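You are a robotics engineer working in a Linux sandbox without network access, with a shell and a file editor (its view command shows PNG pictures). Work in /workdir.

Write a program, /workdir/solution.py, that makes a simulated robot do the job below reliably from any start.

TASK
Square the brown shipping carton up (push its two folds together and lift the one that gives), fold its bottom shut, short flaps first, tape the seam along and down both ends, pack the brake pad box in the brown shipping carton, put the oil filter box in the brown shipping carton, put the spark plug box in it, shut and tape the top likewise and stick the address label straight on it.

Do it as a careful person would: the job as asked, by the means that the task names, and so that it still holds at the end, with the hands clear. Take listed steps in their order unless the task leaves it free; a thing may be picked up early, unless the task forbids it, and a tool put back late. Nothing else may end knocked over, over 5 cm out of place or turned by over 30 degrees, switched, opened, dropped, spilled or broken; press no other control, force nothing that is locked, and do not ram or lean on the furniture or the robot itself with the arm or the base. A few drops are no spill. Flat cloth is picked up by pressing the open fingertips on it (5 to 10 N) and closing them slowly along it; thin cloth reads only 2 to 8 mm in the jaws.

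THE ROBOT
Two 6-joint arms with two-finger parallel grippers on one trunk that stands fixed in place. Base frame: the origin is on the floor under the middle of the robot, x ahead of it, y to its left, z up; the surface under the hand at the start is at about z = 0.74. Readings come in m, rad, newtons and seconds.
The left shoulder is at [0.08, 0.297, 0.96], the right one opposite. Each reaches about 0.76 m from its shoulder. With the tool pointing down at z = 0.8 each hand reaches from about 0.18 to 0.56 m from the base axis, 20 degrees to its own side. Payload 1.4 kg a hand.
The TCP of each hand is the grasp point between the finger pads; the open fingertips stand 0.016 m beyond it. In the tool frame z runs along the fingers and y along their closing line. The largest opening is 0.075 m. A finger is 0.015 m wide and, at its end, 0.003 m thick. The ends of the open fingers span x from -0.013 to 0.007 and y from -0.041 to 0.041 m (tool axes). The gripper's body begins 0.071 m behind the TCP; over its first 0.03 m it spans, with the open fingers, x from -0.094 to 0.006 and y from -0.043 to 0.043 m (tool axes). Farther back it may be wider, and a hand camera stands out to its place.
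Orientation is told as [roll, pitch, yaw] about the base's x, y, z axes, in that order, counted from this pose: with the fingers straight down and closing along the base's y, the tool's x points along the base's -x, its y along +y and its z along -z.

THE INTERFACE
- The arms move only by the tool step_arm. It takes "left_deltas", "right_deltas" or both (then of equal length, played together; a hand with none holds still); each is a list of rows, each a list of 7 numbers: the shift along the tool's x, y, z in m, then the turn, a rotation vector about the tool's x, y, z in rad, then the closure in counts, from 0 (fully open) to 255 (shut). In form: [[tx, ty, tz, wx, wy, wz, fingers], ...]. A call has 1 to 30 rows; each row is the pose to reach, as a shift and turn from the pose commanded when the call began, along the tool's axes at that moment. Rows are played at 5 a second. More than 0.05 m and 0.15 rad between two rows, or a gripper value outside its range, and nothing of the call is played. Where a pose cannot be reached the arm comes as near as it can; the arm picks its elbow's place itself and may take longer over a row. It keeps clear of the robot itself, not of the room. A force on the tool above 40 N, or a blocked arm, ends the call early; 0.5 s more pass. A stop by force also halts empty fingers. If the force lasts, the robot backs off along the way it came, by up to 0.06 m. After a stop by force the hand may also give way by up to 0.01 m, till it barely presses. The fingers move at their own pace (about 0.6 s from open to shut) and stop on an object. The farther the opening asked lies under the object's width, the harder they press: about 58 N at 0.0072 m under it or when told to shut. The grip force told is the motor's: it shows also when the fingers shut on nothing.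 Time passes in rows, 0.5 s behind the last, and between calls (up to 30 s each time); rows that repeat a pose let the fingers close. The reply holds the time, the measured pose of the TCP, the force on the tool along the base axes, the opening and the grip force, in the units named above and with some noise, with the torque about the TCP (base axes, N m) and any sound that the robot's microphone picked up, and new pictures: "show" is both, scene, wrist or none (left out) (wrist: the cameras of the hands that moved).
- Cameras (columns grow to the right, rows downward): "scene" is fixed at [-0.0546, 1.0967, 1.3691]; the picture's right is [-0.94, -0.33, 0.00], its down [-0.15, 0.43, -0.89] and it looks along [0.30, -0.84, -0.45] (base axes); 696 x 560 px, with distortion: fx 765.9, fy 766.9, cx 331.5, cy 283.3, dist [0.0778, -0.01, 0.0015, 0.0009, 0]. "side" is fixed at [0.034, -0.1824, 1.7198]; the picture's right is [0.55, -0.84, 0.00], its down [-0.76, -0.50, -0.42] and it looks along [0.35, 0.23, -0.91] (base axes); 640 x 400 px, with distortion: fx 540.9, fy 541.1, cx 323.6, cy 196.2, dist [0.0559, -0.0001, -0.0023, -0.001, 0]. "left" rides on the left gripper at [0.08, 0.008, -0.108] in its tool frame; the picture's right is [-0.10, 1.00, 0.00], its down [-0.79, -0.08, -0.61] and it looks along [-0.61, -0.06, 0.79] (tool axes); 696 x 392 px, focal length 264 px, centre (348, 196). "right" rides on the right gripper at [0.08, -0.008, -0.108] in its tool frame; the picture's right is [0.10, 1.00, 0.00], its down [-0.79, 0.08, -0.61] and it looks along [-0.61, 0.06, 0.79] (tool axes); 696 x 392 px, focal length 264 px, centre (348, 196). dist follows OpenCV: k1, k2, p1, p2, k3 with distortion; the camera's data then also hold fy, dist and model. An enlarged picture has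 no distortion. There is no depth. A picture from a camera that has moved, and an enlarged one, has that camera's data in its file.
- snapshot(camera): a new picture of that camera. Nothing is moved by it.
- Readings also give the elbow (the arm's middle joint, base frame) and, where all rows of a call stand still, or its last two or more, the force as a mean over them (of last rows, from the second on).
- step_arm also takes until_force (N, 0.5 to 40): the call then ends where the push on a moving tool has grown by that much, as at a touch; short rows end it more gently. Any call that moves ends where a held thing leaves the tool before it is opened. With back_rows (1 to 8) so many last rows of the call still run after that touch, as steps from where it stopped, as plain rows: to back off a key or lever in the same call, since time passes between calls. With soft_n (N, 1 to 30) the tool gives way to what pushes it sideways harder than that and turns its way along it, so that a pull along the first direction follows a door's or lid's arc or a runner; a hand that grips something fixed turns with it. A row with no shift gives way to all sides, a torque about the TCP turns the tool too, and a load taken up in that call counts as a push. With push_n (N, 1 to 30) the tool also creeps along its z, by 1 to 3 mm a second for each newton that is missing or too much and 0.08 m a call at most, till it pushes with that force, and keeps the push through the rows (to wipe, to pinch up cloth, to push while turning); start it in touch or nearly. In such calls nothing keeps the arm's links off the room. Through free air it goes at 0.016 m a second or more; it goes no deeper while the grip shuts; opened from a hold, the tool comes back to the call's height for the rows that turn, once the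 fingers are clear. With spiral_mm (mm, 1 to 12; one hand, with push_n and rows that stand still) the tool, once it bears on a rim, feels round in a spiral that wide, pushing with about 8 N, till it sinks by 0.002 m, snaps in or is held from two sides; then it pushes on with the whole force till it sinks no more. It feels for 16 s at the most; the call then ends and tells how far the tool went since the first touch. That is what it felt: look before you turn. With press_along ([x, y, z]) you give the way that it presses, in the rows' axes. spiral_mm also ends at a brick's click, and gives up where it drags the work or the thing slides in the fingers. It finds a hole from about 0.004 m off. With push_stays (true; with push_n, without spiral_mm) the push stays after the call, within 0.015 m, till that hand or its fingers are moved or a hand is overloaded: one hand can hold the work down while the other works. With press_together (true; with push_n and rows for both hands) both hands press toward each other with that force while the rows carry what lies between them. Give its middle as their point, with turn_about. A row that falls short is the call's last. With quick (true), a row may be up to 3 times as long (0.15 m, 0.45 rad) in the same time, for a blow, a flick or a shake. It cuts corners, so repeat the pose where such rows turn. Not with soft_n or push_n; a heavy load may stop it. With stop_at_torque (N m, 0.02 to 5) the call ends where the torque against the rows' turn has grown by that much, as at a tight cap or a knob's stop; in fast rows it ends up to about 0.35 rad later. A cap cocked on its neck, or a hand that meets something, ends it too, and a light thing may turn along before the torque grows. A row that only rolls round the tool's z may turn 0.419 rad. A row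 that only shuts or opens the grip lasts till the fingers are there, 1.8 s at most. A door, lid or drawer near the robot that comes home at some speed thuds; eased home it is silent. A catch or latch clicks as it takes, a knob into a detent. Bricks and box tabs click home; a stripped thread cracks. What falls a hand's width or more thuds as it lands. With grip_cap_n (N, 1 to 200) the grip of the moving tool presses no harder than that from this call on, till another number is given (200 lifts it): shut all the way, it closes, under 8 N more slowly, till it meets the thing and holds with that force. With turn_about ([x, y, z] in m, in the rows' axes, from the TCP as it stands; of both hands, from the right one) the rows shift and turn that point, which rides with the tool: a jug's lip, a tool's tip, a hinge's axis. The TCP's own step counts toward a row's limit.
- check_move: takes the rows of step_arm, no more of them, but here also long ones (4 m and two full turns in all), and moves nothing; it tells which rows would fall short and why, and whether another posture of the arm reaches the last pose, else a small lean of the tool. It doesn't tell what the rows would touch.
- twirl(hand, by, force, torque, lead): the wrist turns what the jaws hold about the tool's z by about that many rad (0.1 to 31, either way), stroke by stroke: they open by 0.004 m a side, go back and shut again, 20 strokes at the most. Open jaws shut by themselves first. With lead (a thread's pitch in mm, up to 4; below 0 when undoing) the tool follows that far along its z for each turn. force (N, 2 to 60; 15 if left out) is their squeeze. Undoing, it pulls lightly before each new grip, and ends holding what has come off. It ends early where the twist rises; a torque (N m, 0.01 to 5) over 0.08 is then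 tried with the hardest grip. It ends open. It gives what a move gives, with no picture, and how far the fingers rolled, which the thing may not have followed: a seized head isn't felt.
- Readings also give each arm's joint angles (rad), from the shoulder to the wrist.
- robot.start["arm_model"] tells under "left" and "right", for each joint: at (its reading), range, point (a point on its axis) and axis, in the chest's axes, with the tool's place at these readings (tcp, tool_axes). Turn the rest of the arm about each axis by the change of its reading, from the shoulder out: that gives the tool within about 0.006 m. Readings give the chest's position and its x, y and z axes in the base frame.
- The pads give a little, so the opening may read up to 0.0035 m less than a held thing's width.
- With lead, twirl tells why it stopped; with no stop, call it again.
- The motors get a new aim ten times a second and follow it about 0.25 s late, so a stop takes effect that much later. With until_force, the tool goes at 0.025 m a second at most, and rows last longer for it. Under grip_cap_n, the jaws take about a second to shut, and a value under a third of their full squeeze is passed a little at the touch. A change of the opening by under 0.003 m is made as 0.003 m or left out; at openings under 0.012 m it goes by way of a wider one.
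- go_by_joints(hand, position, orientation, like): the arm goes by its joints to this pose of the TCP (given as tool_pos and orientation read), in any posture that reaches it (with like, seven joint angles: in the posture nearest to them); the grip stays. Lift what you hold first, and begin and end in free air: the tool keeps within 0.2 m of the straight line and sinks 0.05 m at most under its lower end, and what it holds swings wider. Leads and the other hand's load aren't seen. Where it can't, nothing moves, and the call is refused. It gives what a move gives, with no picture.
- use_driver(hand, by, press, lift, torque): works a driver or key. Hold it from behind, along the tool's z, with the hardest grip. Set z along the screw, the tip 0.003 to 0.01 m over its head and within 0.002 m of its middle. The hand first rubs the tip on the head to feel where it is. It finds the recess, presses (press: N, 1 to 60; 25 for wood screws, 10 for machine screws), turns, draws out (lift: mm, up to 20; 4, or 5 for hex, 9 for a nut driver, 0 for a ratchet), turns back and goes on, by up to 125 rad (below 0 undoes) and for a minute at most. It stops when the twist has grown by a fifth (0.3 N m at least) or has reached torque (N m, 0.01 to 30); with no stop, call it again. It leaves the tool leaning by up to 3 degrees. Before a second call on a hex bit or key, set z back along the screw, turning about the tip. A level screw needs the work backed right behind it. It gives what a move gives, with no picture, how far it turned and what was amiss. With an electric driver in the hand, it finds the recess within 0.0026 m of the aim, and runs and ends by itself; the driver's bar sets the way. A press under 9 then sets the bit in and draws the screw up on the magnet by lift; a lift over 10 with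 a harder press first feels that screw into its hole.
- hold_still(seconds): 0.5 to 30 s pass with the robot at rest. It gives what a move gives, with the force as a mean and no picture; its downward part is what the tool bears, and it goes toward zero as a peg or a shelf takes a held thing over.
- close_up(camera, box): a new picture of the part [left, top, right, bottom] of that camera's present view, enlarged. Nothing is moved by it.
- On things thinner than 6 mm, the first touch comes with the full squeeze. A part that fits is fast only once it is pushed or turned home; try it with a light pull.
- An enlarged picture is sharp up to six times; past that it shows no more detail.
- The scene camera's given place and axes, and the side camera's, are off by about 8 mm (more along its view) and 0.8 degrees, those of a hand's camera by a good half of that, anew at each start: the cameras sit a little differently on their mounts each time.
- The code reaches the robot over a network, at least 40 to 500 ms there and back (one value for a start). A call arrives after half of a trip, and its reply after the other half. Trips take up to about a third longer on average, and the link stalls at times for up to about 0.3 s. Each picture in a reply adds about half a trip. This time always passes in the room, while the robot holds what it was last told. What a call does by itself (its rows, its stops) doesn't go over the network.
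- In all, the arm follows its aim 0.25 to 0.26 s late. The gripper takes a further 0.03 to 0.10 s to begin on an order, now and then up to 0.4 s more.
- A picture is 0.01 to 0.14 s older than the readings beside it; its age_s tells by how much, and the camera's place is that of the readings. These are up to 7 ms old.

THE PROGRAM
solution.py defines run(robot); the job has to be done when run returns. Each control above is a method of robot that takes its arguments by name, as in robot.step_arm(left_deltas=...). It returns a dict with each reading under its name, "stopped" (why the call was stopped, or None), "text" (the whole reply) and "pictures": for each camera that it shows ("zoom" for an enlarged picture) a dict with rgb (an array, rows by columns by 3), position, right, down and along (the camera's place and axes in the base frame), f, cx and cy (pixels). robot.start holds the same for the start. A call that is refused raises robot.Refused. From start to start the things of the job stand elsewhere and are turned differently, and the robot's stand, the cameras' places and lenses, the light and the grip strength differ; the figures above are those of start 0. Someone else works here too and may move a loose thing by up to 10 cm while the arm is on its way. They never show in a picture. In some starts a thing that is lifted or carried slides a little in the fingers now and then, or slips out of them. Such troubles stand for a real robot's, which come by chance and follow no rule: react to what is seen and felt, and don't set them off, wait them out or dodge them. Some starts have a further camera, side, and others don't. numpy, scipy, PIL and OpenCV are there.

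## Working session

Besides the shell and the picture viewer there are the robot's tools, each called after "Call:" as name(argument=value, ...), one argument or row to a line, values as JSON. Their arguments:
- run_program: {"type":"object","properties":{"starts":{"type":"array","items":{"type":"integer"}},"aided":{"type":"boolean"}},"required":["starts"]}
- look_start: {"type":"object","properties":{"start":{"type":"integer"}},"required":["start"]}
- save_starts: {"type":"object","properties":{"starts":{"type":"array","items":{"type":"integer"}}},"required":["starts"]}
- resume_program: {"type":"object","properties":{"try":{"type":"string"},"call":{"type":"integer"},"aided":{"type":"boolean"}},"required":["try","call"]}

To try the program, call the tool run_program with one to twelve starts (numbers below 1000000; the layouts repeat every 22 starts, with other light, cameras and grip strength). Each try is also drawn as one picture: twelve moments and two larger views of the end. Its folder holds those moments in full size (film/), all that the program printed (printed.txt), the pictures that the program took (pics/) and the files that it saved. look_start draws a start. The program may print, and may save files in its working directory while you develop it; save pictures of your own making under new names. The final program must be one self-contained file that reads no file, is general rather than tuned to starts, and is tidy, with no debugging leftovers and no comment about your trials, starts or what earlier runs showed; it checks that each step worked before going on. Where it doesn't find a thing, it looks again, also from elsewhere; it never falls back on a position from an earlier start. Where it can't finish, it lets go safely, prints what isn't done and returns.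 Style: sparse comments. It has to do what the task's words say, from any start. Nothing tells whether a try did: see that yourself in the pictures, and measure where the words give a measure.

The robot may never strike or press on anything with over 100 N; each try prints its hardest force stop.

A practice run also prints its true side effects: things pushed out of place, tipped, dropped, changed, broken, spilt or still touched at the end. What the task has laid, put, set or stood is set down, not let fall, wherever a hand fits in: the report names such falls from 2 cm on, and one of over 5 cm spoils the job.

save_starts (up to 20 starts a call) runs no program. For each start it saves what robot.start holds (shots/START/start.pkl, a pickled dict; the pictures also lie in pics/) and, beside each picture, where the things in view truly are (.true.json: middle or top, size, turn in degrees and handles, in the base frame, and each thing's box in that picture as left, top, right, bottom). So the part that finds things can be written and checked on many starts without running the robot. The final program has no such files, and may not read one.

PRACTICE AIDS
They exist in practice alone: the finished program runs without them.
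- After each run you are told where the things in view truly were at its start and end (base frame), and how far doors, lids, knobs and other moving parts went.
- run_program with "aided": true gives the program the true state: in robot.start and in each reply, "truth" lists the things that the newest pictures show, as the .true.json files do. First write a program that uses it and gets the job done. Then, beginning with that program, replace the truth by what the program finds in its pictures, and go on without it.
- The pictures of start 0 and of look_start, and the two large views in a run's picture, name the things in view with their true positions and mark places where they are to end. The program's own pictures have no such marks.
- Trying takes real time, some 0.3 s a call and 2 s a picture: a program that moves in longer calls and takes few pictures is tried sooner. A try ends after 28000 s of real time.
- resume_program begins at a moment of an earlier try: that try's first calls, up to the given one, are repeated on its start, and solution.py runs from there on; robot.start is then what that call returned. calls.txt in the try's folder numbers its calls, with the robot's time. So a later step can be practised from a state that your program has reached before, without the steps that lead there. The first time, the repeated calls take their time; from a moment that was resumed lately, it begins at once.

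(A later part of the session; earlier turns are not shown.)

```bash
cd /workdir; cat src/c_motion.py src/d_things.py
```

```text
# ---------------------------------------------------------------- moving the soft arms

GAIN = vec(80, 80, 80, 10, 10, 10)
BAND = np.radians([0.2, 1.15, 0.9, 0.7, 0.6, 0.55])
LEVER = vec(0.4, 0.4, 0.35, 0.25, 0.18, 0.1)
OPEN, SHUT = 0.075, 0.0


class Failed(Exception):
    pass


class Arm:
    """One arm's readings and aim; commands lead the aim by the joints' friction and by their give under load."""

    def __init__(self, side):
        self.side = side
        self.lead, self.trim = np.zeros(6), np.zeros(6)
        self.push, self.opening, self.known = np.zeros(3), OPEN, False
        self.let_go()

    def let_go(self):
        self.carried, self.weight, self.weight_at, self.push_at = np.zeros((0, 4)), 0.0, TIP, TIP

    def read(self, reply):
        side = self.side
        R = Rotation.from_euler("xyz", reply[side + "_orientation"]).as_matrix() @ DOWN_POSE
        self.pose = pose(reply[side + "_tool_pos"], R)
        self.q = np.delete(reply[side + "_joint angles"], 2)
        self.force = vec(*reply[side + "_wrist_force"])
        self.width = reply[side + "_grip_width"]

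    def rest_at(self, T):
        self.command, self.aim, self.aim_q = T, T, solve(self.side, T)[0]
        self.lead, self.trim, self.push = np.zeros(6), np.zeros(6), np.zeros(3)

    def command_for(self, T, push):
        q = solve(self.side, T)[0]
        self.lead = np.clip(self.lead + (q - self.aim_q) / 0.004, -1, 1)
        self.aim, self.aim_q = T, q
        R, lift = T[:3, :3], self.weight * UP
        wrench = np.r_[push + lift, np.cross(R @ self.push_at, push) + np.cross(R @ self.weight_at, lift)]
        q = q + self.lead * BAND + self.trim + jacobian(self.side, q).T @ wrench / GAIN
        return tool(self.side, np.clip(q, np.maximum(LOW, (-9, -9, 0.35, -9, -9, -9)) + 0.02, HIGH - 0.02))

    def miss(self, along=None):
        if along is not None:
            return abs((self.tip - apply(self.aim, TIP)) @ along)
        distance, angle = gap(self.aim, self.pose)
        return max(distance, angle / 8)

    def correct(self, tolerance):
        error, offset = self.aim_q - self.q, self.lead * BAND + self.trim
        way = np.sign(error)
        driven = (offset + error) * way > 0.3 * BAND
        wanted = np.where(driven, offset + error + 0.05 * way * BAND, 0.7 * way * BAND)
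        offset = np.where(np.abs(error) * LEVER > tolerance, wanted, offset)
        self.lead = np.clip(offset / BAND, -1, 1)
        self.trim = np.clip(offset - self.lead * BAND, -0.06, 0.06)

    def balls(self, width=None):
        return np.vstack([hand_balls(max(self.width, self.opening) if width is None else width), self.carried])

    @property
    def tip(self):
        return apply(self.pose, TIP)


class Body:
    def __init__(self, robot):
        self.robot = robot
        self.arm = {side: Arm(side) for side in SIDES}
        self.left, self.right = self.arm["left"], self.arm["right"]
        self.boxes, self.heard = dict(FIXED), []
        for arm in self.arm.values():
            arm.read(robot.start)
            arm.rest_at(arm.pose)

    def call(self, name, **args):
        reply = getattr(self.robot, name)(**args)
        self.heard += [sound for line in re.findall(r"heard: (.*)", reply["text"]) for sound in line.split(", ")]
        if "left_tool_pos" in reply:
            for arm in self.arm.values():
                arm.read(reply)
        return reply

    def home(self, side):
        """Makes the arm's commanded pose known by sending it, by its joints, to where it is; returns that pose."""
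        arm = self.arm[side]
        T = arm.pose
        angles = Rotation.from_matrix(T[:3, :3] @ DOWN_POSE).as_euler("xyz")
        try:
            self.call("go_by_joints", hand=side, position=T[:3, 3].tolist(), orientation=angles.tolist(),
                      like=np.insert(arm.q, 2, 0).tolist())
            arm.known = True
        except self.robot.Refused:
            arm.known = False
        return T

    def room(self, side, ignore=(), width=None, other=None, alone=False, extra=()):
        """A function that gives the arm's distance to each obstacle for rows of joint angles."""
        boxes = [box for name, box in self.boxes.items() if not name.startswith(tuple(ignore))] + list(extra)
        mate = self.arm[OTHER[side]]
        others, other_radii = arm_balls(mate.side, mate.aim_q if other is None else other, mate.balls(), whole=True)
        carried = self.arm[side].balls(width)

        def distances(Q):
            points, radii = arm_balls(side, Q, carried)
            out = [(box_distance(points, box) - radii).min(1) for box in boxes]
            return np.stack(out if alone else out + [ball_distance(points, radii, others, other_radii)], 1)
        return distances

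    def merit(self, side, poses, ignore=(), width=None, alone=True, extra=()):
        """How well poses suit the arm: 1 with ample room and reach, below 0 where they are impossible."""
        solved = [solve(side, T) for T in poses]
        slack = min(s for _, s in solved) / 0.35
        if slack < 0:
            return slack - 1
        return min(1.0, slack, self.room(side, ignore, width, alone=alone, extra=extra)(np.array([q for q, _ in solved])).min() / 0.025)

    def best(self, side, options, poses_of, also=lambda option: 1, **room):
        """The earliest of the options whose poses suit the arm about best."""
        merits = [min(self.merit(side, poses_of(option), **room), also(option)) - 0.002 * k for k, option in enumerate(options)]
        k = int(np.argmax(merits))
        return options[k], merits[k]

    def play(self, rows, hold, pushes=None, **args):
        """Plays aims row by row; returns False if a touch that was asked for ended them."""
        commands = {}
        for side, aims in rows.items():
            arm = self.arm[side]
            start, arm.push = arm.push, (pushes or {}).get(side, arm.push)
            commands[side] = [arm.command] + [arm.command_for(T, start + (arm.push - start) * (k + 1) / len(aims))
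                                              for k, T in enumerate(aims)]
        fine = {side: [] for side in rows}
        for k in range(len(next(iter(rows.values())))):
            gaps = np.array([gap(c[k], c[k + 1]) for c in commands.values()])
            n = max(1, math.ceil((gaps / (0.049, 0.147)).max()))
            for side, c in commands.items():
                fine[side] += [blend(c[k], c[k + 1], (i + 1) / n) for i in range(n)]
        fine = {side: c + c[-1:] * hold for side, c in fine.items()}
        excuses = 4
        while any(fine.values()):
            done = min(30, *map(len, fine.values()))
            for side, c in fine.items():
                arm = self.arm[side]
                closure = round(255 * (1 - arm.opening / OPEN))
                args[side + "_deltas"] = [[*D[:3, 3].tolist(), *rotvec(D[:3, :3]).tolist(), closure] for D in inv(arm.command) @ c[:done]]
                arm.command = c[done - 1]
            reply = self.call("step_arm", **args)
            why = reply["stopped"] or next((line for line in reply["text"].splitlines() if "out of reach" in line), None)
            if why is None:
                fine = {side: c[done:] for side, c in fine.items()}
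                continue
            for side in rows:
                self.arm[side].command = self.arm[side].pose if reply["stopped"] else self.home(side)
            # Open fingers that come off a surface count as having lost it; then, as after a short row, the other rows still apply.
            harmless = not reply["stopped"] or ("left the tool" in why and not any(len(self.arm[side].carried) for side in rows if side + " hand" in why))
            excuses -= 1
            if not harmless or excuses < 0:
                for side in rows:
                    self.arm[side].rest_at(self.arm[side].command)
                if "until_force" in args and "as much as was asked" in why:
                    return False
                raise Failed(why)
            row = int(re.search(r"row (\d+)", why)[1]) - bool(reply["stopped"])
            fine = {side: [blend(self.arm[side].command, T, t) for T in c[row:row + 1] for t in (0.25, 0.5, 0.75)] + c[row:] for side, c in fine.items()}
        return True

    def move(self, left=None, right=None, speed=0.12, spin=0.6, hold=0, grip=None, push=None, rows=1, **args):
        """Straight moves through poses, for one hand or for both in step."""
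        paths = {side: p if isinstance(p, list) else [p] for side, p in zip(SIDES, (left, right)) if p is not None}
        for side in [*(grip or {}), *(push or {})]:
            paths.setdefault(side, [self.arm[side].aim])
            self.arm[side].opening = (grip or {}).get(side, self.arm[side].opening)
        aims = {side: [self.arm[side].aim] for side in paths}
        for k in range(max(len(p) for p in paths.values())):
            legs = {side: (aims[side][-1], p[min(k, len(p) - 1)]) for side, p in paths.items()}
            n = max(rows, math.ceil(5 * (np.array([gap(*leg) for leg in legs.values()]) / (speed, spin)).max() - 1e-6))
            for side, leg in legs.items():
                aims[side] += [blend(*leg, (i + 1) / n) for i in range(n)]
        return self.play({side: a[1:] for side, a in aims.items()}, hold, push, **args)

    def touch(self, side, way, force=7):
        """Moves by at most the way until the hand meets something; tells whether it did."""
        return not self.move(**{side: shifted(self.arm[side].aim, way)}, speed=0.025, hold=1, until_force=force)

    def grip(self, side, opening, force=200):
        self.move(grip={side: opening}, hold=4, grip_cap_n=force)
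        return self.arm[side].width

    def settle(self, *sides, tolerance=0.003, along=None, tries=3):
        """Works off what the joints' friction has left between the aim and the hand."""
        for _ in range(tries):
            off = [self.arm[side] for side in sides if self.arm[side].miss(along) > tolerance]
            if not off:
                return
            for arm in off:
                arm.correct(tolerance / 3)
            self.move(**{arm.side: arm.aim for arm in off}, hold=1)

    def go(self, left=None, right=None, grip=None, ignore=(), settle=True):
        """Takes one hand or both through free air to their poses; fingers shut before the way and open after it."""
        goals = {side: solve(side, T)[0] for side, T in zip(SIDES, (left, right)) if T is not None}
        shutting, opening = ({side: width for side, width in (grip or {}).items() if sign * (width - self.arm[side].opening) > 0} for sign in (-1, 1))
        for side in goals:
            if not self.arm[side].known:
                self.arm[side].rest_at(self.home(side))
        if shutting:
            self.move(grip=shutting, hold=2)
        for part in self.plan(goals, ignore):
            self.follow(part, ignore)
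        if opening:
            self.move(grip=opening, hold=2)
        if settle:
            self.settle(*goals)

    def rest(self, *sides):
        self.go(**{side: REST[side] for side in sides or SIDES}, settle=False)

    def plan(self, goals, ignore):
        """Paths to play one after the other; an arm that is in the way draws back first."""
        parts = self.paths(goals, ignore)
        for side in () if parts else sorted((s for s in SIDES if not self.arm[s].push.any()), key=goals.__contains__):
            for part in self.paths({side: solve(side, REST[side])[0]}, ignore):
                yield part
            parts = self.paths(goals, ignore)
            if parts:
                break
        if not parts:
            raise Failed("no free path for the arms")
        yield from parts

    def paths(self, goals, ignore):
        for order in itertools.permutations(goals):
            paths, other = {}, None
            for side in order:
                paths[side] = free_path(side, self.arm[side].aim_q, goals[side], self.room(side, ignore, other=other))
                other = goals[side]
            if all(paths.values()):
                if len(paths) == 2:
                    balls = [arm_balls(s, self.sample(paths[s], np.linspace(0, 1, 30)), self.arm[s].balls(), whole=True) for s in SIDES]
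                    apart = ball_distance(*balls[0], *balls[1])
                    if apart.min() > min(0.04, apart[0], apart[-1]) - 0.003:
                        return [paths]
                return [{side: paths[side]} for side in order]
        return []

    @staticmethod
    def sample(path, shares):
        time = np.cumsum([0] + [duration(a, b) + 1e-6 for a, b in zip(path, path[1:])])
        return np.stack([np.interp(shares * time[-1], time, column) for column in np.array(path).T], 1)

    def follow(self, paths, ignore):
        """Plays joint paths, the slower the nearer they pass by something."""
        shares, rows = np.linspace(0, 1, 41), np.zeros(40)
        for side, path in paths.items():
            Q = self.sample(path, shares)
            pace = np.clip(ndimage.minimum_filter1d(self.room(side, ignore, alone=True)(Q).min(1), 5)[1:] / 0.06, 0.3, 1)
            steps = np.array([gap(A, B) for A, B in itertools.pairwise(links(side, Q)[-1])])
            rows = np.maximum(rows, (steps / (0.044, 0.13)).max(1) / pace + 1e-6)
            self.arm[side].trim = np.zeros(6)
        at = np.interp(np.linspace(0, rows.sum(), math.ceil(rows.sum()) + 1)[1:], np.r_[0, rows.cumsum()], shares)
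        return self.play({side: list(links(side, self.sample(path, at))[-1]) for side, path in paths.items()},
                         1, {side: np.zeros(3) for side in paths})


# ---------------------------------------------------------------- the things

BOARD = 0.0037
LENGTH, WIDTH, FLAP = 0.21, 0.15, 0.0765
HINGE = {"front": 0.0506, "back": 0.0506, "left": 0.0467, "right": 0.0467}
LID = HINGE["front"] + BOARD
END = {"top": 1.0, "bottom": -1.0}
GOODS = {"brake pad box": vec(0.1, 0.052, 0.028), "oil filter box": vec(0.05, 0.05, 0.042),
         "spark plug box": vec(0.088, 0.025, 0.025)}
FEEDER = vec(0.118, 0.12, 0.075)
LABEL = vec(0.114, 0.076, 0.0)

# The gun's frame: origin under the handle's middle, x toward the roller, z up while it lies on its plate.
ROLLER, ROLLER_RADIUS = vec(0.231, -0.036, 0.029), 0.012
ROLL, ROLL_RADIUS = vec(0.125, 0.024, 0.029), 0.054
GUN_WEIGHT = 4.0
GUN_BALLS = np.array([(x, 0, 0.029, 0.018) for x in np.linspace(-0.05, 0.05, 5)]
                     + [(*(ROLL + 0.038 * heading(a))[:2], z, 0.017) for a in np.arange(8) * math.pi / 4 for z in (0.016, 0.042)]
                     + [(x, y, z, 0.013) for x, y in ((0.229, -0.037), (0.208, -0.02), (0.185, -0.02)) for z in (0.013, 0.029, 0.045)]
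                     + [(0.058, y, 0.006, 0.012) for y in (0.0, 0.02, 0.04)])


class Carton:
    """Frame: origin in the middle of the walls, x toward the top, y toward the left wall, z toward the back wall."""

    def __init__(self, T, angle, flaps=None):
        self.T, self.angle = T, angle
        self.flaps = dict(flaps or {(wall, end): 0.0 for wall in HINGE for end in END})

    def corners(self):
        across, rise = vec(0, LENGTH / 2, 0), WIDTH / 2 * vec(0, -math.cos(self.angle), math.sin(self.angle))
        return [across - rise, -across - rise, rise - across, rise + across]

    def level(self):
        """The frame in the middle with y toward the left wall and z up."""
        return pose(self.T[:3, 3], rz(azimuth(self.T[:3, 1]) - math.pi / 2))

    def floor(self):
        """The frame on the table under the middle of the lying carton's front wall."""
        middle = apply(self.T, sum(self.corners()[:2]) / 2)
        return pose((*middle[:2], TABLE), self.level()[:3, :3])

    def upper_end(self):
        return "top" if self.T[2, 0] > 0 else "bottom"

    def long_flap(self, side):
        """The angle of the upper long flap that this hand folds: the left one takes the far flap."""
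        return self.flaps["back" if SIGN[side] * self.T[:3, 2] @ self.level()[:3, 0] > 0 else "front", self.upper_end()]

    def panels(self):
        """Boxes of the walls and flaps; their x runs toward the top or the flap's edge, their z points outward."""
        out, corners = {}, self.corners()
        for k, wall in enumerate(("front", "right", "back", "left")):
            a, b = corners[k], corners[(k + 1) % 4]
            normal = np.cross(vec(1, 0, 0), unit(b - a))
            middle, half = (a + b + BOARD * normal) / 2, np.linalg.norm(b - a) / 2
            out[wall] = (self.T @ pose(middle, axes(normal, x=vec(1, 0, 0))), vec(HINGE[wall], half, BOARD / 2))
            for end, sign in END.items():
                fold, straight = self.flaps[wall, end], vec(sign, 0, 0)
                along = straight * math.cos(fold) - normal * math.sin(fold)
                R = axes(normal * math.cos(fold) + straight * math.sin(fold), x=along)
                T = pose(middle + HINGE[wall] * straight + FLAP / 2 * along, R)
                out[f"{wall} {end}"] = (self.T @ T, vec(FLAP / 2, half - 0.003, BOARD / 2))
        return out


def gun_boxes(G):
    return {"gun handle": (G @ pose((0, 0, 0.025)), vec(0.065, 0.012, 0.023)),
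            "gun roll": (G @ pose(ROLL), vec(0.052, 0.052, 0.03)),
            "gun roller": (G @ pose((0.21, -0.02, 0.029)), vec(0.032, 0.03, 0.03))}


def feeder_boxes(F):
    return {"feeder": (F @ pose((0, 0, FEEDER[2] / 2)), FEEDER / 2),
            "feeder label": (F @ pose((-0.03, 0, FEEDER[2])), vec(0.057, 0.04, 0.002))}


def leaflet_boxes(F):
    return {"leaflet": (F @ pose(R=ry(rad(30))) @ pose((0.03, 0, 0.152)), vec(0.03, 0.21, 0.153))}
```

```bash
cd /workdir; cat src/h_move.py src/i_fold.py
```

```text
# ---------------------------------------------------------------- moving the carton

STILL = np.zeros(3)
SLACK = dict.fromkeys(SIDES, STILL)
FISTS = dict.fromkeys(SIDES, SHUT)


def leaning(R, toward, angle):
    """The orientation with the hand leant over toward a level direction."""
    return rot(angle * np.cross(UP, toward)) @ R


class Worker:
    def __init__(self, body, eyes):
        self.body, self.eyes = body, eyes

    @property
    def carton(self):
        return self.eyes.carton


class Mover(Worker):
    PINCHES = [(lean, pitch) for lean in (34, 40) for pitch in (45, 55, 35, 62, 25, 68, 15)]

    @staticmethod
    def pinching(side, lean, pitch, off=0.0):
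        R = ry(-rad(pitch)) @ rx(-SIGN[side] * rad(lean)) @ DOWN_POSE
        return tip_at(vec(0, SIGN[side] * (LENGTH / 2 + BOARD + 0.003 + off), 0), R)

    def best_pinch(self, side, frames, ignore=()):
        return self.body.best(side, self.PINCHES, lambda o: [F @ self.pinching(side, *o, 0.01) for F in frames],
                              ignore=("carton", *ignore), width=0)

    def carry(self, legs, force=6.5):
        """Pinches the carton's end walls and leads its level frame along the legs; tells whether it stayed in the hands."""
        body, L = self.body, self.carton.level()
        chosen = {side: self.best_pinch(side, [L, *itertools.chain(*legs)]) for side in SIDES}
        print(chosen)  # dev
        if min(merit for _, merit in chosen.values()) < 0:
            raise Failed("the hands cannot reach the carton's ends")
        extra = 0.0

        def hands(frames, off=0.0):
            return {side: [F @ self.pinching(side, *chosen[side][0], off + extra) for F in frames] for side in SIDES}

        def squeeze(F):
            return {side: -SIGN[side] * force * F[:3, 1] for side in SIDES}

        def give(F):
            return sum(SIGN[side] * (arm.tip - apply(arm.aim, TIP)) @ F[:3, 1] for side, arm in body.arm.items()) / 2
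        body.go(**{side: T[0] for side, T in hands([L], 0.025).items()}, grip=FISTS)
        body.move(**hands([L], -0.002), speed=0.04)
        body.move(**hands([L]), push=squeeze(L), rows=3, hold=1)
        self.check('pinched')
        extra, F = give(L), L
        body.move(**hands([L]))
        for leg in legs:
            if give(F) < -0.011:
                break
            F = leg[-1]
            body.move(**hands(leg), push=squeeze(F), speed=0.05 if leg is legs[-1] else 0.08, spin=0.5, hold=1)
            self.check(f'carried {give(F):.3f}')
        held = give(F) > -0.011
        body.move(**hands([F], 0.002), push=SLACK, rows=3)
        body.move(**hands([F], 0.03), speed=0.08)
        self.check('released')
        return held

    def turn(self, spot, height):
        """Turns the carton's near side up; what the wrists cannot turn of that is done by tipping it on its far edge."""
        L = self.carton.level()
        depth = L[2, 3] - TABLE
        goal = spot @ pose(height * UP, ry(math.pi / 2))

        def legs(most):
            def frame(angle, lift):
                edge = blend(L @ pose((height, 0, -depth)), spot @ pose((-depth, 0, 0)), min(1.0, angle / most))
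                return edge @ pose(ry(angle) @ vec(-height, 0, depth) + lift * UP, ry(min(angle, most)))
            air = [frame(a, 0.014) for a in np.linspace(0, most, 9)]
            return [air[:3], air[3:6], air[6:], [frame(a, -0.002) for a in np.linspace(most, math.pi / 2, 4)]]

        def merit(most):
            return min(self.best_pinch(side, [L, *itertools.chain(*legs(most))])[1] for side in SIDES)
        least = math.atan2(height, depth) + rad(12)
        most = max(np.arange(math.pi / 2, least, -0.08), key=lambda most: min(0.4, merit(most)) + 0.5 * most)
        print('turn by', deg(most), merit(most))  # dev
        if self.carry(legs(most)):
            self.carton.T = goal @ inv(L) @ self.carton.T
            self.eyes.note()

    def place(self, spot):
        L = self.carton.level()
        goal = pose((*spot[:2, 3], L[2, 3]), spot[:3, :3])
        air = [shifted(blend(L, goal, t), 0.014 * UP) for t in np.linspace(0, 1, 5)]
        if self.carry([air[:3], air[3:], [shifted(goal, -0.002 * UP)]]):
            self.carton.T = goal @ inv(L) @ self.carton.T
            self.eyes.note()

    def slide_flat(self, target):
        """Drags the flat carton under both hands' fingertips until its floor frame is the target."""
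        body, B = self.body, self.carton.floor()
        tips, pulls = {}, {}
        for side, spot in (("left", vec(0, 0.06, 0.011)), ("right", vec(0, -0.17, 0.011))):
            ends = apply(B, spot), apply(target, spot)
            options = [down(yaw, pitch) for pitch in (0.2, 0.5, 0) for yaw in (0, 0.4, -0.4)]
            R, _ = body.best(side, options, lambda R: [tip_at(p + 0.03 * UP, R) for p in ends], ignore=("carton",), width=0)
            tips[side], pulls[side] = tip_at(ends[0], R), ends[1] - ends[0]
        body.go(*(shifted(tips[side], 0.025 * UP) for side in SIDES), grip=FISTS)
        for side in SIDES:
            body.touch(side, -0.04 * UP)
        rest = {side: body.arm[side].aim for side in SIDES}
        body.move(push={side: -3 * UP + 2.5 * unit(pulls[side]) for side in SIDES})
        body.move(*(shifted(rest[side], pulls[side]) for side in SIDES), speed=0.08, hold=1)
        body.move(*(shifted(body.arm[side].aim, 0.05 * UP) for side in SIDES), push=SLACK)
        self.carton.T = target @ inv(B) @ self.carton.T
        self.eyes.note()


# ---------------------------------------------------------------- squaring and folding

class Folder(Worker):
    @staticmethod
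    def on_fold(B, angle):
        """The right hand with its fingertips on the fold between the right and back walls, at this wall angle."""
        R = rx(rad(np.interp(deg(angle), (0, 90, 150), (28, 35, 15)))) @ down(0, rad(15))
        return B @ tip_at(vec(0, -LENGTH / 2 - WIDTH * math.cos(angle), BOARD + WIDTH * math.sin(angle)), R, TIP + (0, 0.003, 0))

    def bend(self, B, start, end, along, backstop=False, speed=0.07):
        """Carries the fold along its arc, bearing on the right wall toward its hinge."""
        wall = B[:3, :3] @ vec(0, -math.cos(end), math.sin(end))
        across = B[:3, :3] @ vec(0, math.sin(end), math.cos(end))
        push = {"right": -along * wall + (3.5 * min(1.0, end) if end > start else 0) * across}
        if backstop:
            push["left"] = -0.8 * (push["right"] @ B[:3, 1]) * B[:3, 1] - 3 * UP
        angles = np.linspace(start, end, 2 + int(abs(end - start) / 0.15))[1:]
        return self.body.move(right=[self.on_fold(B, a) for a in angles], push=push, speed=speed)

    def open_carton(self, height):
        """Pushes the two folds together and lifts the right one; returns the floor frame if the walls came upright."""
        body, B = self.body, self.carton.floor()
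        y = B[:3, 1]
        stop = B @ tip_at(vec(0, LENGTH / 2 + 0.014, 0), rx(rad(-28)) @ down(0, rad(15)))
        beside = shifted(self.on_fold(B, rad(2)), -0.016 * y)
        body.go(shifted(stop, 0.035 * UP), shifted(beside, 0.03 * UP), grip=FISTS)
        body.move(shifted(stop, 0.018 * UP), shifted(beside, 0.01 * UP), speed=0.05)
        for side in SIDES:
            body.touch(side, -0.03 * UP)
        lift = body.right.tip[2] + height - apply(beside, TIP)[2]
        B = shifted(B, (apply(inv(B), body.left.tip)[1] - 0.003 - LENGTH / 2) * y + lift * UP)
        hook = self.on_fold(B, rad(2))
        body.move(right=[shifted(beside, lift * UP), shifted(hook, -0.002 * y)], push={"left": -3 * UP}, speed=0.03)
        body.move(right=shifted(hook, -0.007 * y), speed=0.03, hold=1)
        body.settle("right", tolerance=0.0012, along=UP, tries=5)
        angle, force = rad(2), 8.0
        for _ in range(16):
            aim = angle + min(angle - rad(2), rad(20)) / 2 + rad(1.5) * (force > 8)
            self.bend(B, angle, aim, force, True, 0.03 + 0.06 * angle)
            fold = apply(inv(B), apply(body.right.pose, TIP + (0, 0.003, 0))) - (0, -LENGTH / 2, BOARD)
            before, angle = angle, math.atan2(fold[2], -fold[1])
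            reach = np.linalg.norm(fold[1:]) - WIDTH
            self.check(f'open f={force:.0f} aim={deg(aim):.0f} angle={deg(angle):.1f} reach={reach:.3f} left={(body.left.tip - apply(body.left.aim, TIP)) @ y:.3f}')
            if reach < -0.022 or angle > rad(55):
                break
            force = min(force + 3.5, 26) if angle < rad(12) or reach > 0.004 else max(force - 4, 12)
        opened = angle > rad(55) and abs(reach) < 0.022
        if opened:
            self.bend(B, angle, rad(90), 9, True)
            body.move(left=[shifted(stop, 0.02 * y + 0.02 * UP), shifted(stop, 0.17 * y + 0.16 * UP)], push={"left": STILL}, speed=0.2)
            return B
        body.move(*(shifted(body.arm[side].aim, (0.02 * SIGN[side] * y + 0.04 * UP)) for side in SIDES), push=SLACK, speed=0.05)
        return None

    def overbend(self, B):
        """Bends the walls well past upright, so that they spring back to about square."""
        body = self.body
        self.bend(B, rad(90), rad(115), 8)
        self.bend(B, rad(115), rad(146), 4)
        body.move(right=body.right.aim, hold=2)
        self.check('bent')
        self.bend(B, rad(146), rad(90), 2, speed=0.1)
        body.move(right=shifted(body.right.aim, 0.04 * UP - 0.02 * B[:3, 1]), push={"right": STILL})
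        self.carton.T, self.carton.angle = pose((*B[:2, 3], TABLE + WIDTH / 2 + BOARD), B[:3, :3]), math.pi / 2
        self.check('free')

    @staticmethod
    def on_short_flap(L, side, angle, face=1, radius=0.055):
        """Fingertips on a short flap's outer face, or with a face of -1 on its inner one."""
        s, degrees = SIGN[side], deg(angle)
        roll = np.interp(degrees, (-50, 0, 100, 140), (40, 20, 20, 3)) if face > 0 else np.interp(degrees, (-50, 0), (10, 2))
        inward, outward = vec(0, -s * math.sin(angle), math.cos(angle)), vec(0, s * math.cos(angle), math.sin(angle))
        point = vec(-0.026, s * (LENGTH + BOARD) / 2, HINGE[side]) + radius * inward + face * (BOARD / 2 + 0.002) * outward
        return L @ tip_at(point, rx(-s * rad(roll)) @ down(0, rad(np.interp(degrees, (90, 130), (15, 0)))))

    def sweep(self, L, start, end, face=1, **args):
        angles = np.radians(np.linspace(start, end, 2 + int(abs(end - start) / 15)))
        self.body.move(**{side: [self.on_short_flap(L, side, a, face) for a in angles] for side in SIDES}, **args)

    def fold_short(self, deepest):
        """Both hands fold the short flaps in, past level by as much as they will spring back."""
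        body, L = self.body, self.carton.level()
        start = min(deg(min(self.carton.flaps[side, self.carton.upper_end()] for side in SIDES)), 80)
        body.go(**{side: self.on_short_flap(L, side, rad(start - 22)) for side in SIDES}, grip=FISTS)
        self.sweep(L, start - 15, 90, speed=0.07)
        self.sweep(L, 90, deepest, speed=0.06)
        force = 2.5
        for _ in range(4):
            inward = {side: -L[:3, :3] @ vec(0, SIGN[side] * math.cos(rad(deepest)), math.sin(rad(deepest))) for side in SIDES}
            body.move(push={side: force * inward[side] for side in SIDES}, hold=4)
            short = np.mean([(apply(arm.aim, TIP) - arm.tip) @ inward[side] for side, arm in body.arm.items()])
            force = np.clip(force + 250 * short, 0, 9)
            self.check(f'folded {short:.4f} {force:.1f}')
        self.sweep(L, deepest, 120, speed=0.1, push=SLACK)
        self.sweep(L, 120, 30, speed=0.12)
        self.check('back')

    def spread_short(self):
        """Bends the short flaps outward to make room for a hand."""
        body, L = self.body, self.carton.level()
        inside = {side: self.on_short_flap(L, side, rad(22), -1) for side in SIDES}
        body.go(**{side: shifted(T, 0.06 * UP) for side, T in inside.items()}, grip=FISTS)
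        body.move(**inside, speed=0.08)
        self.sweep(L, 10, -75, -1, speed=0.06, hold=15)
        self.check('spread')
        self.sweep(L, -75, -5, -1, speed=0.12)
        body.move(**{side: shifted(arm.aim, 0.04 * UP) for side, arm in body.arm.items()})
        self.check('back')

    def fold_long(self, side):
        """One hand folds the long flap on its side; the other backs the carton on the opposite flap, nearer to the hinge."""
        body, L, mate = self.body, self.carton.level(), OTHER[side]
        span = {"left": SHUT, "right": 0.06}
        angle, backed = self.carton.long_flap(side), self.carton.long_flap(mate)
        radius, low = 0.064, np.interp(backed, (0, rad(45)), (0.044, 0.026))

        def facing(hand, a):
            return L[:3, :3] @ vec(SIGN[hand] * math.cos(a), 0, math.sin(a))

        def point(hand, a, r):
            return apply(L, (SIGN[hand] * (WIDTH + BOARD) / 2, 0, HINGE["front"])) + r * facing(hand, a + math.pi / 2)

        def on_flap(hand, a, r, off=0.0, R=None):
            return poking(point(hand, a, r) + off * facing(hand, a), posture[hand] if R is None else R, -facing(hand, a), span[hand])

        def choose(hand, angles, r):
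            options = [down(0, rad(pitch)) for pitch in (45, 38, 52, 30, 60)] if hand == "right" else [
                leaning(down(rad(yaw), rad(pitch)), vec(1, 0, 0), rad(lean))
                for yaw in (0, -110, -90, -130) for pitch in (40, 15, 55) for lean in (20, 0, 35)]
            return body.best(hand, L[:3, :3] @ options, lambda R: [on_flap(hand, angles[0], r, 0.028, R)], width=span[hand],
                             also=lambda R: min(0.7, body.merit(hand, [on_flap(hand, a, r, 0, R) for a in angles], ("carton",), span[hand])))[0]
        posture = {side: choose(side, (angle, 0.8, 1.57), radius), mate: choose(mate, (backed,), low)}
        body.go(**{side: on_flap(side, angle, radius, 0.025), mate: on_flap(mate, backed, low, 0.025)}, grip=span)
        body.move(**{side: on_flap(side, angle, radius, 0.006), mate: on_flap(mate, backed, low, 0.006)}, speed=0.05, hold=1)
        body.settle(*SIDES, along=UP)
        angle, backed, force, give = angle + rad(6), backed + rad(8), 6.0, STILL
        body.move(**{side: on_flap(side, angle, radius), mate: on_flap(mate, backed, low)}, speed=0.05)
        for _ in range(12):
            aim, slant = angle + rad(14), min(backed, rad(50))
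            push = {side: -force * facing(side, angle + rad(6)), mate: -force * math.cos(angle + rad(6)) / math.cos(slant) * facing(mate, slant)}
            body.move(**{side: shifted(on_flap(side, aim, 0.064 - 0.006 * aim), give / 2)}, push=push, speed=0.06, hold=1, rows=2)
            give = ((body.arm[mate].tip - apply(body.arm[mate].aim, TIP)) @ L[:3, 0] - 0.002 * SIGN[side]) * L[:3, 0]
            tip = point(side, aim, 0.064 - 0.006 * aim) + body.arm[side].tip - apply(body.arm[side].aim, TIP) - give / 2 - point(side, 0, 0)
            radius = math.hypot(tip @ L[:3, 0], tip[2])
            angle = math.atan2(-tip @ facing(side, 0), tip[2]) - 0.002 / radius
            force = np.clip(force + 10 * (aim - angle - 0.05), 3, 15)
            self.check(f'fold {deg(angle):.0f} f={force:.1f} r={radius:.3f} give={give @ L[:3, 0]:.3f}')
            if angle > rad(62) or radius < 0.04:
                break
        L = shifted(L, give)
        if radius > 0.04 and angle > rad(62):
            radius, angle = min(radius, 0.066), math.pi / 2
            body.move(**{side: on_flap(side, angle, radius)}, push={side: -max(8, force) * UP, mate: STILL}, speed=0.05)
            body.move(**{mate: on_flap(mate, backed, low, 0.02)}, hold=12)
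            self.check('flat')
        back = [on_flap(side, a, radius, 0.003) for a in np.linspace(angle, angle / 2, 4)]
        body.move(**{side: back, mate: on_flap(mate, backed, low, 0.02)}, push=SLACK, speed=0.06)
        body.move(**{side: on_flap(side, angle / 2, radius, 0.045), mate: on_flap(mate, backed, low, 0.05)})
        self.check('back')
```

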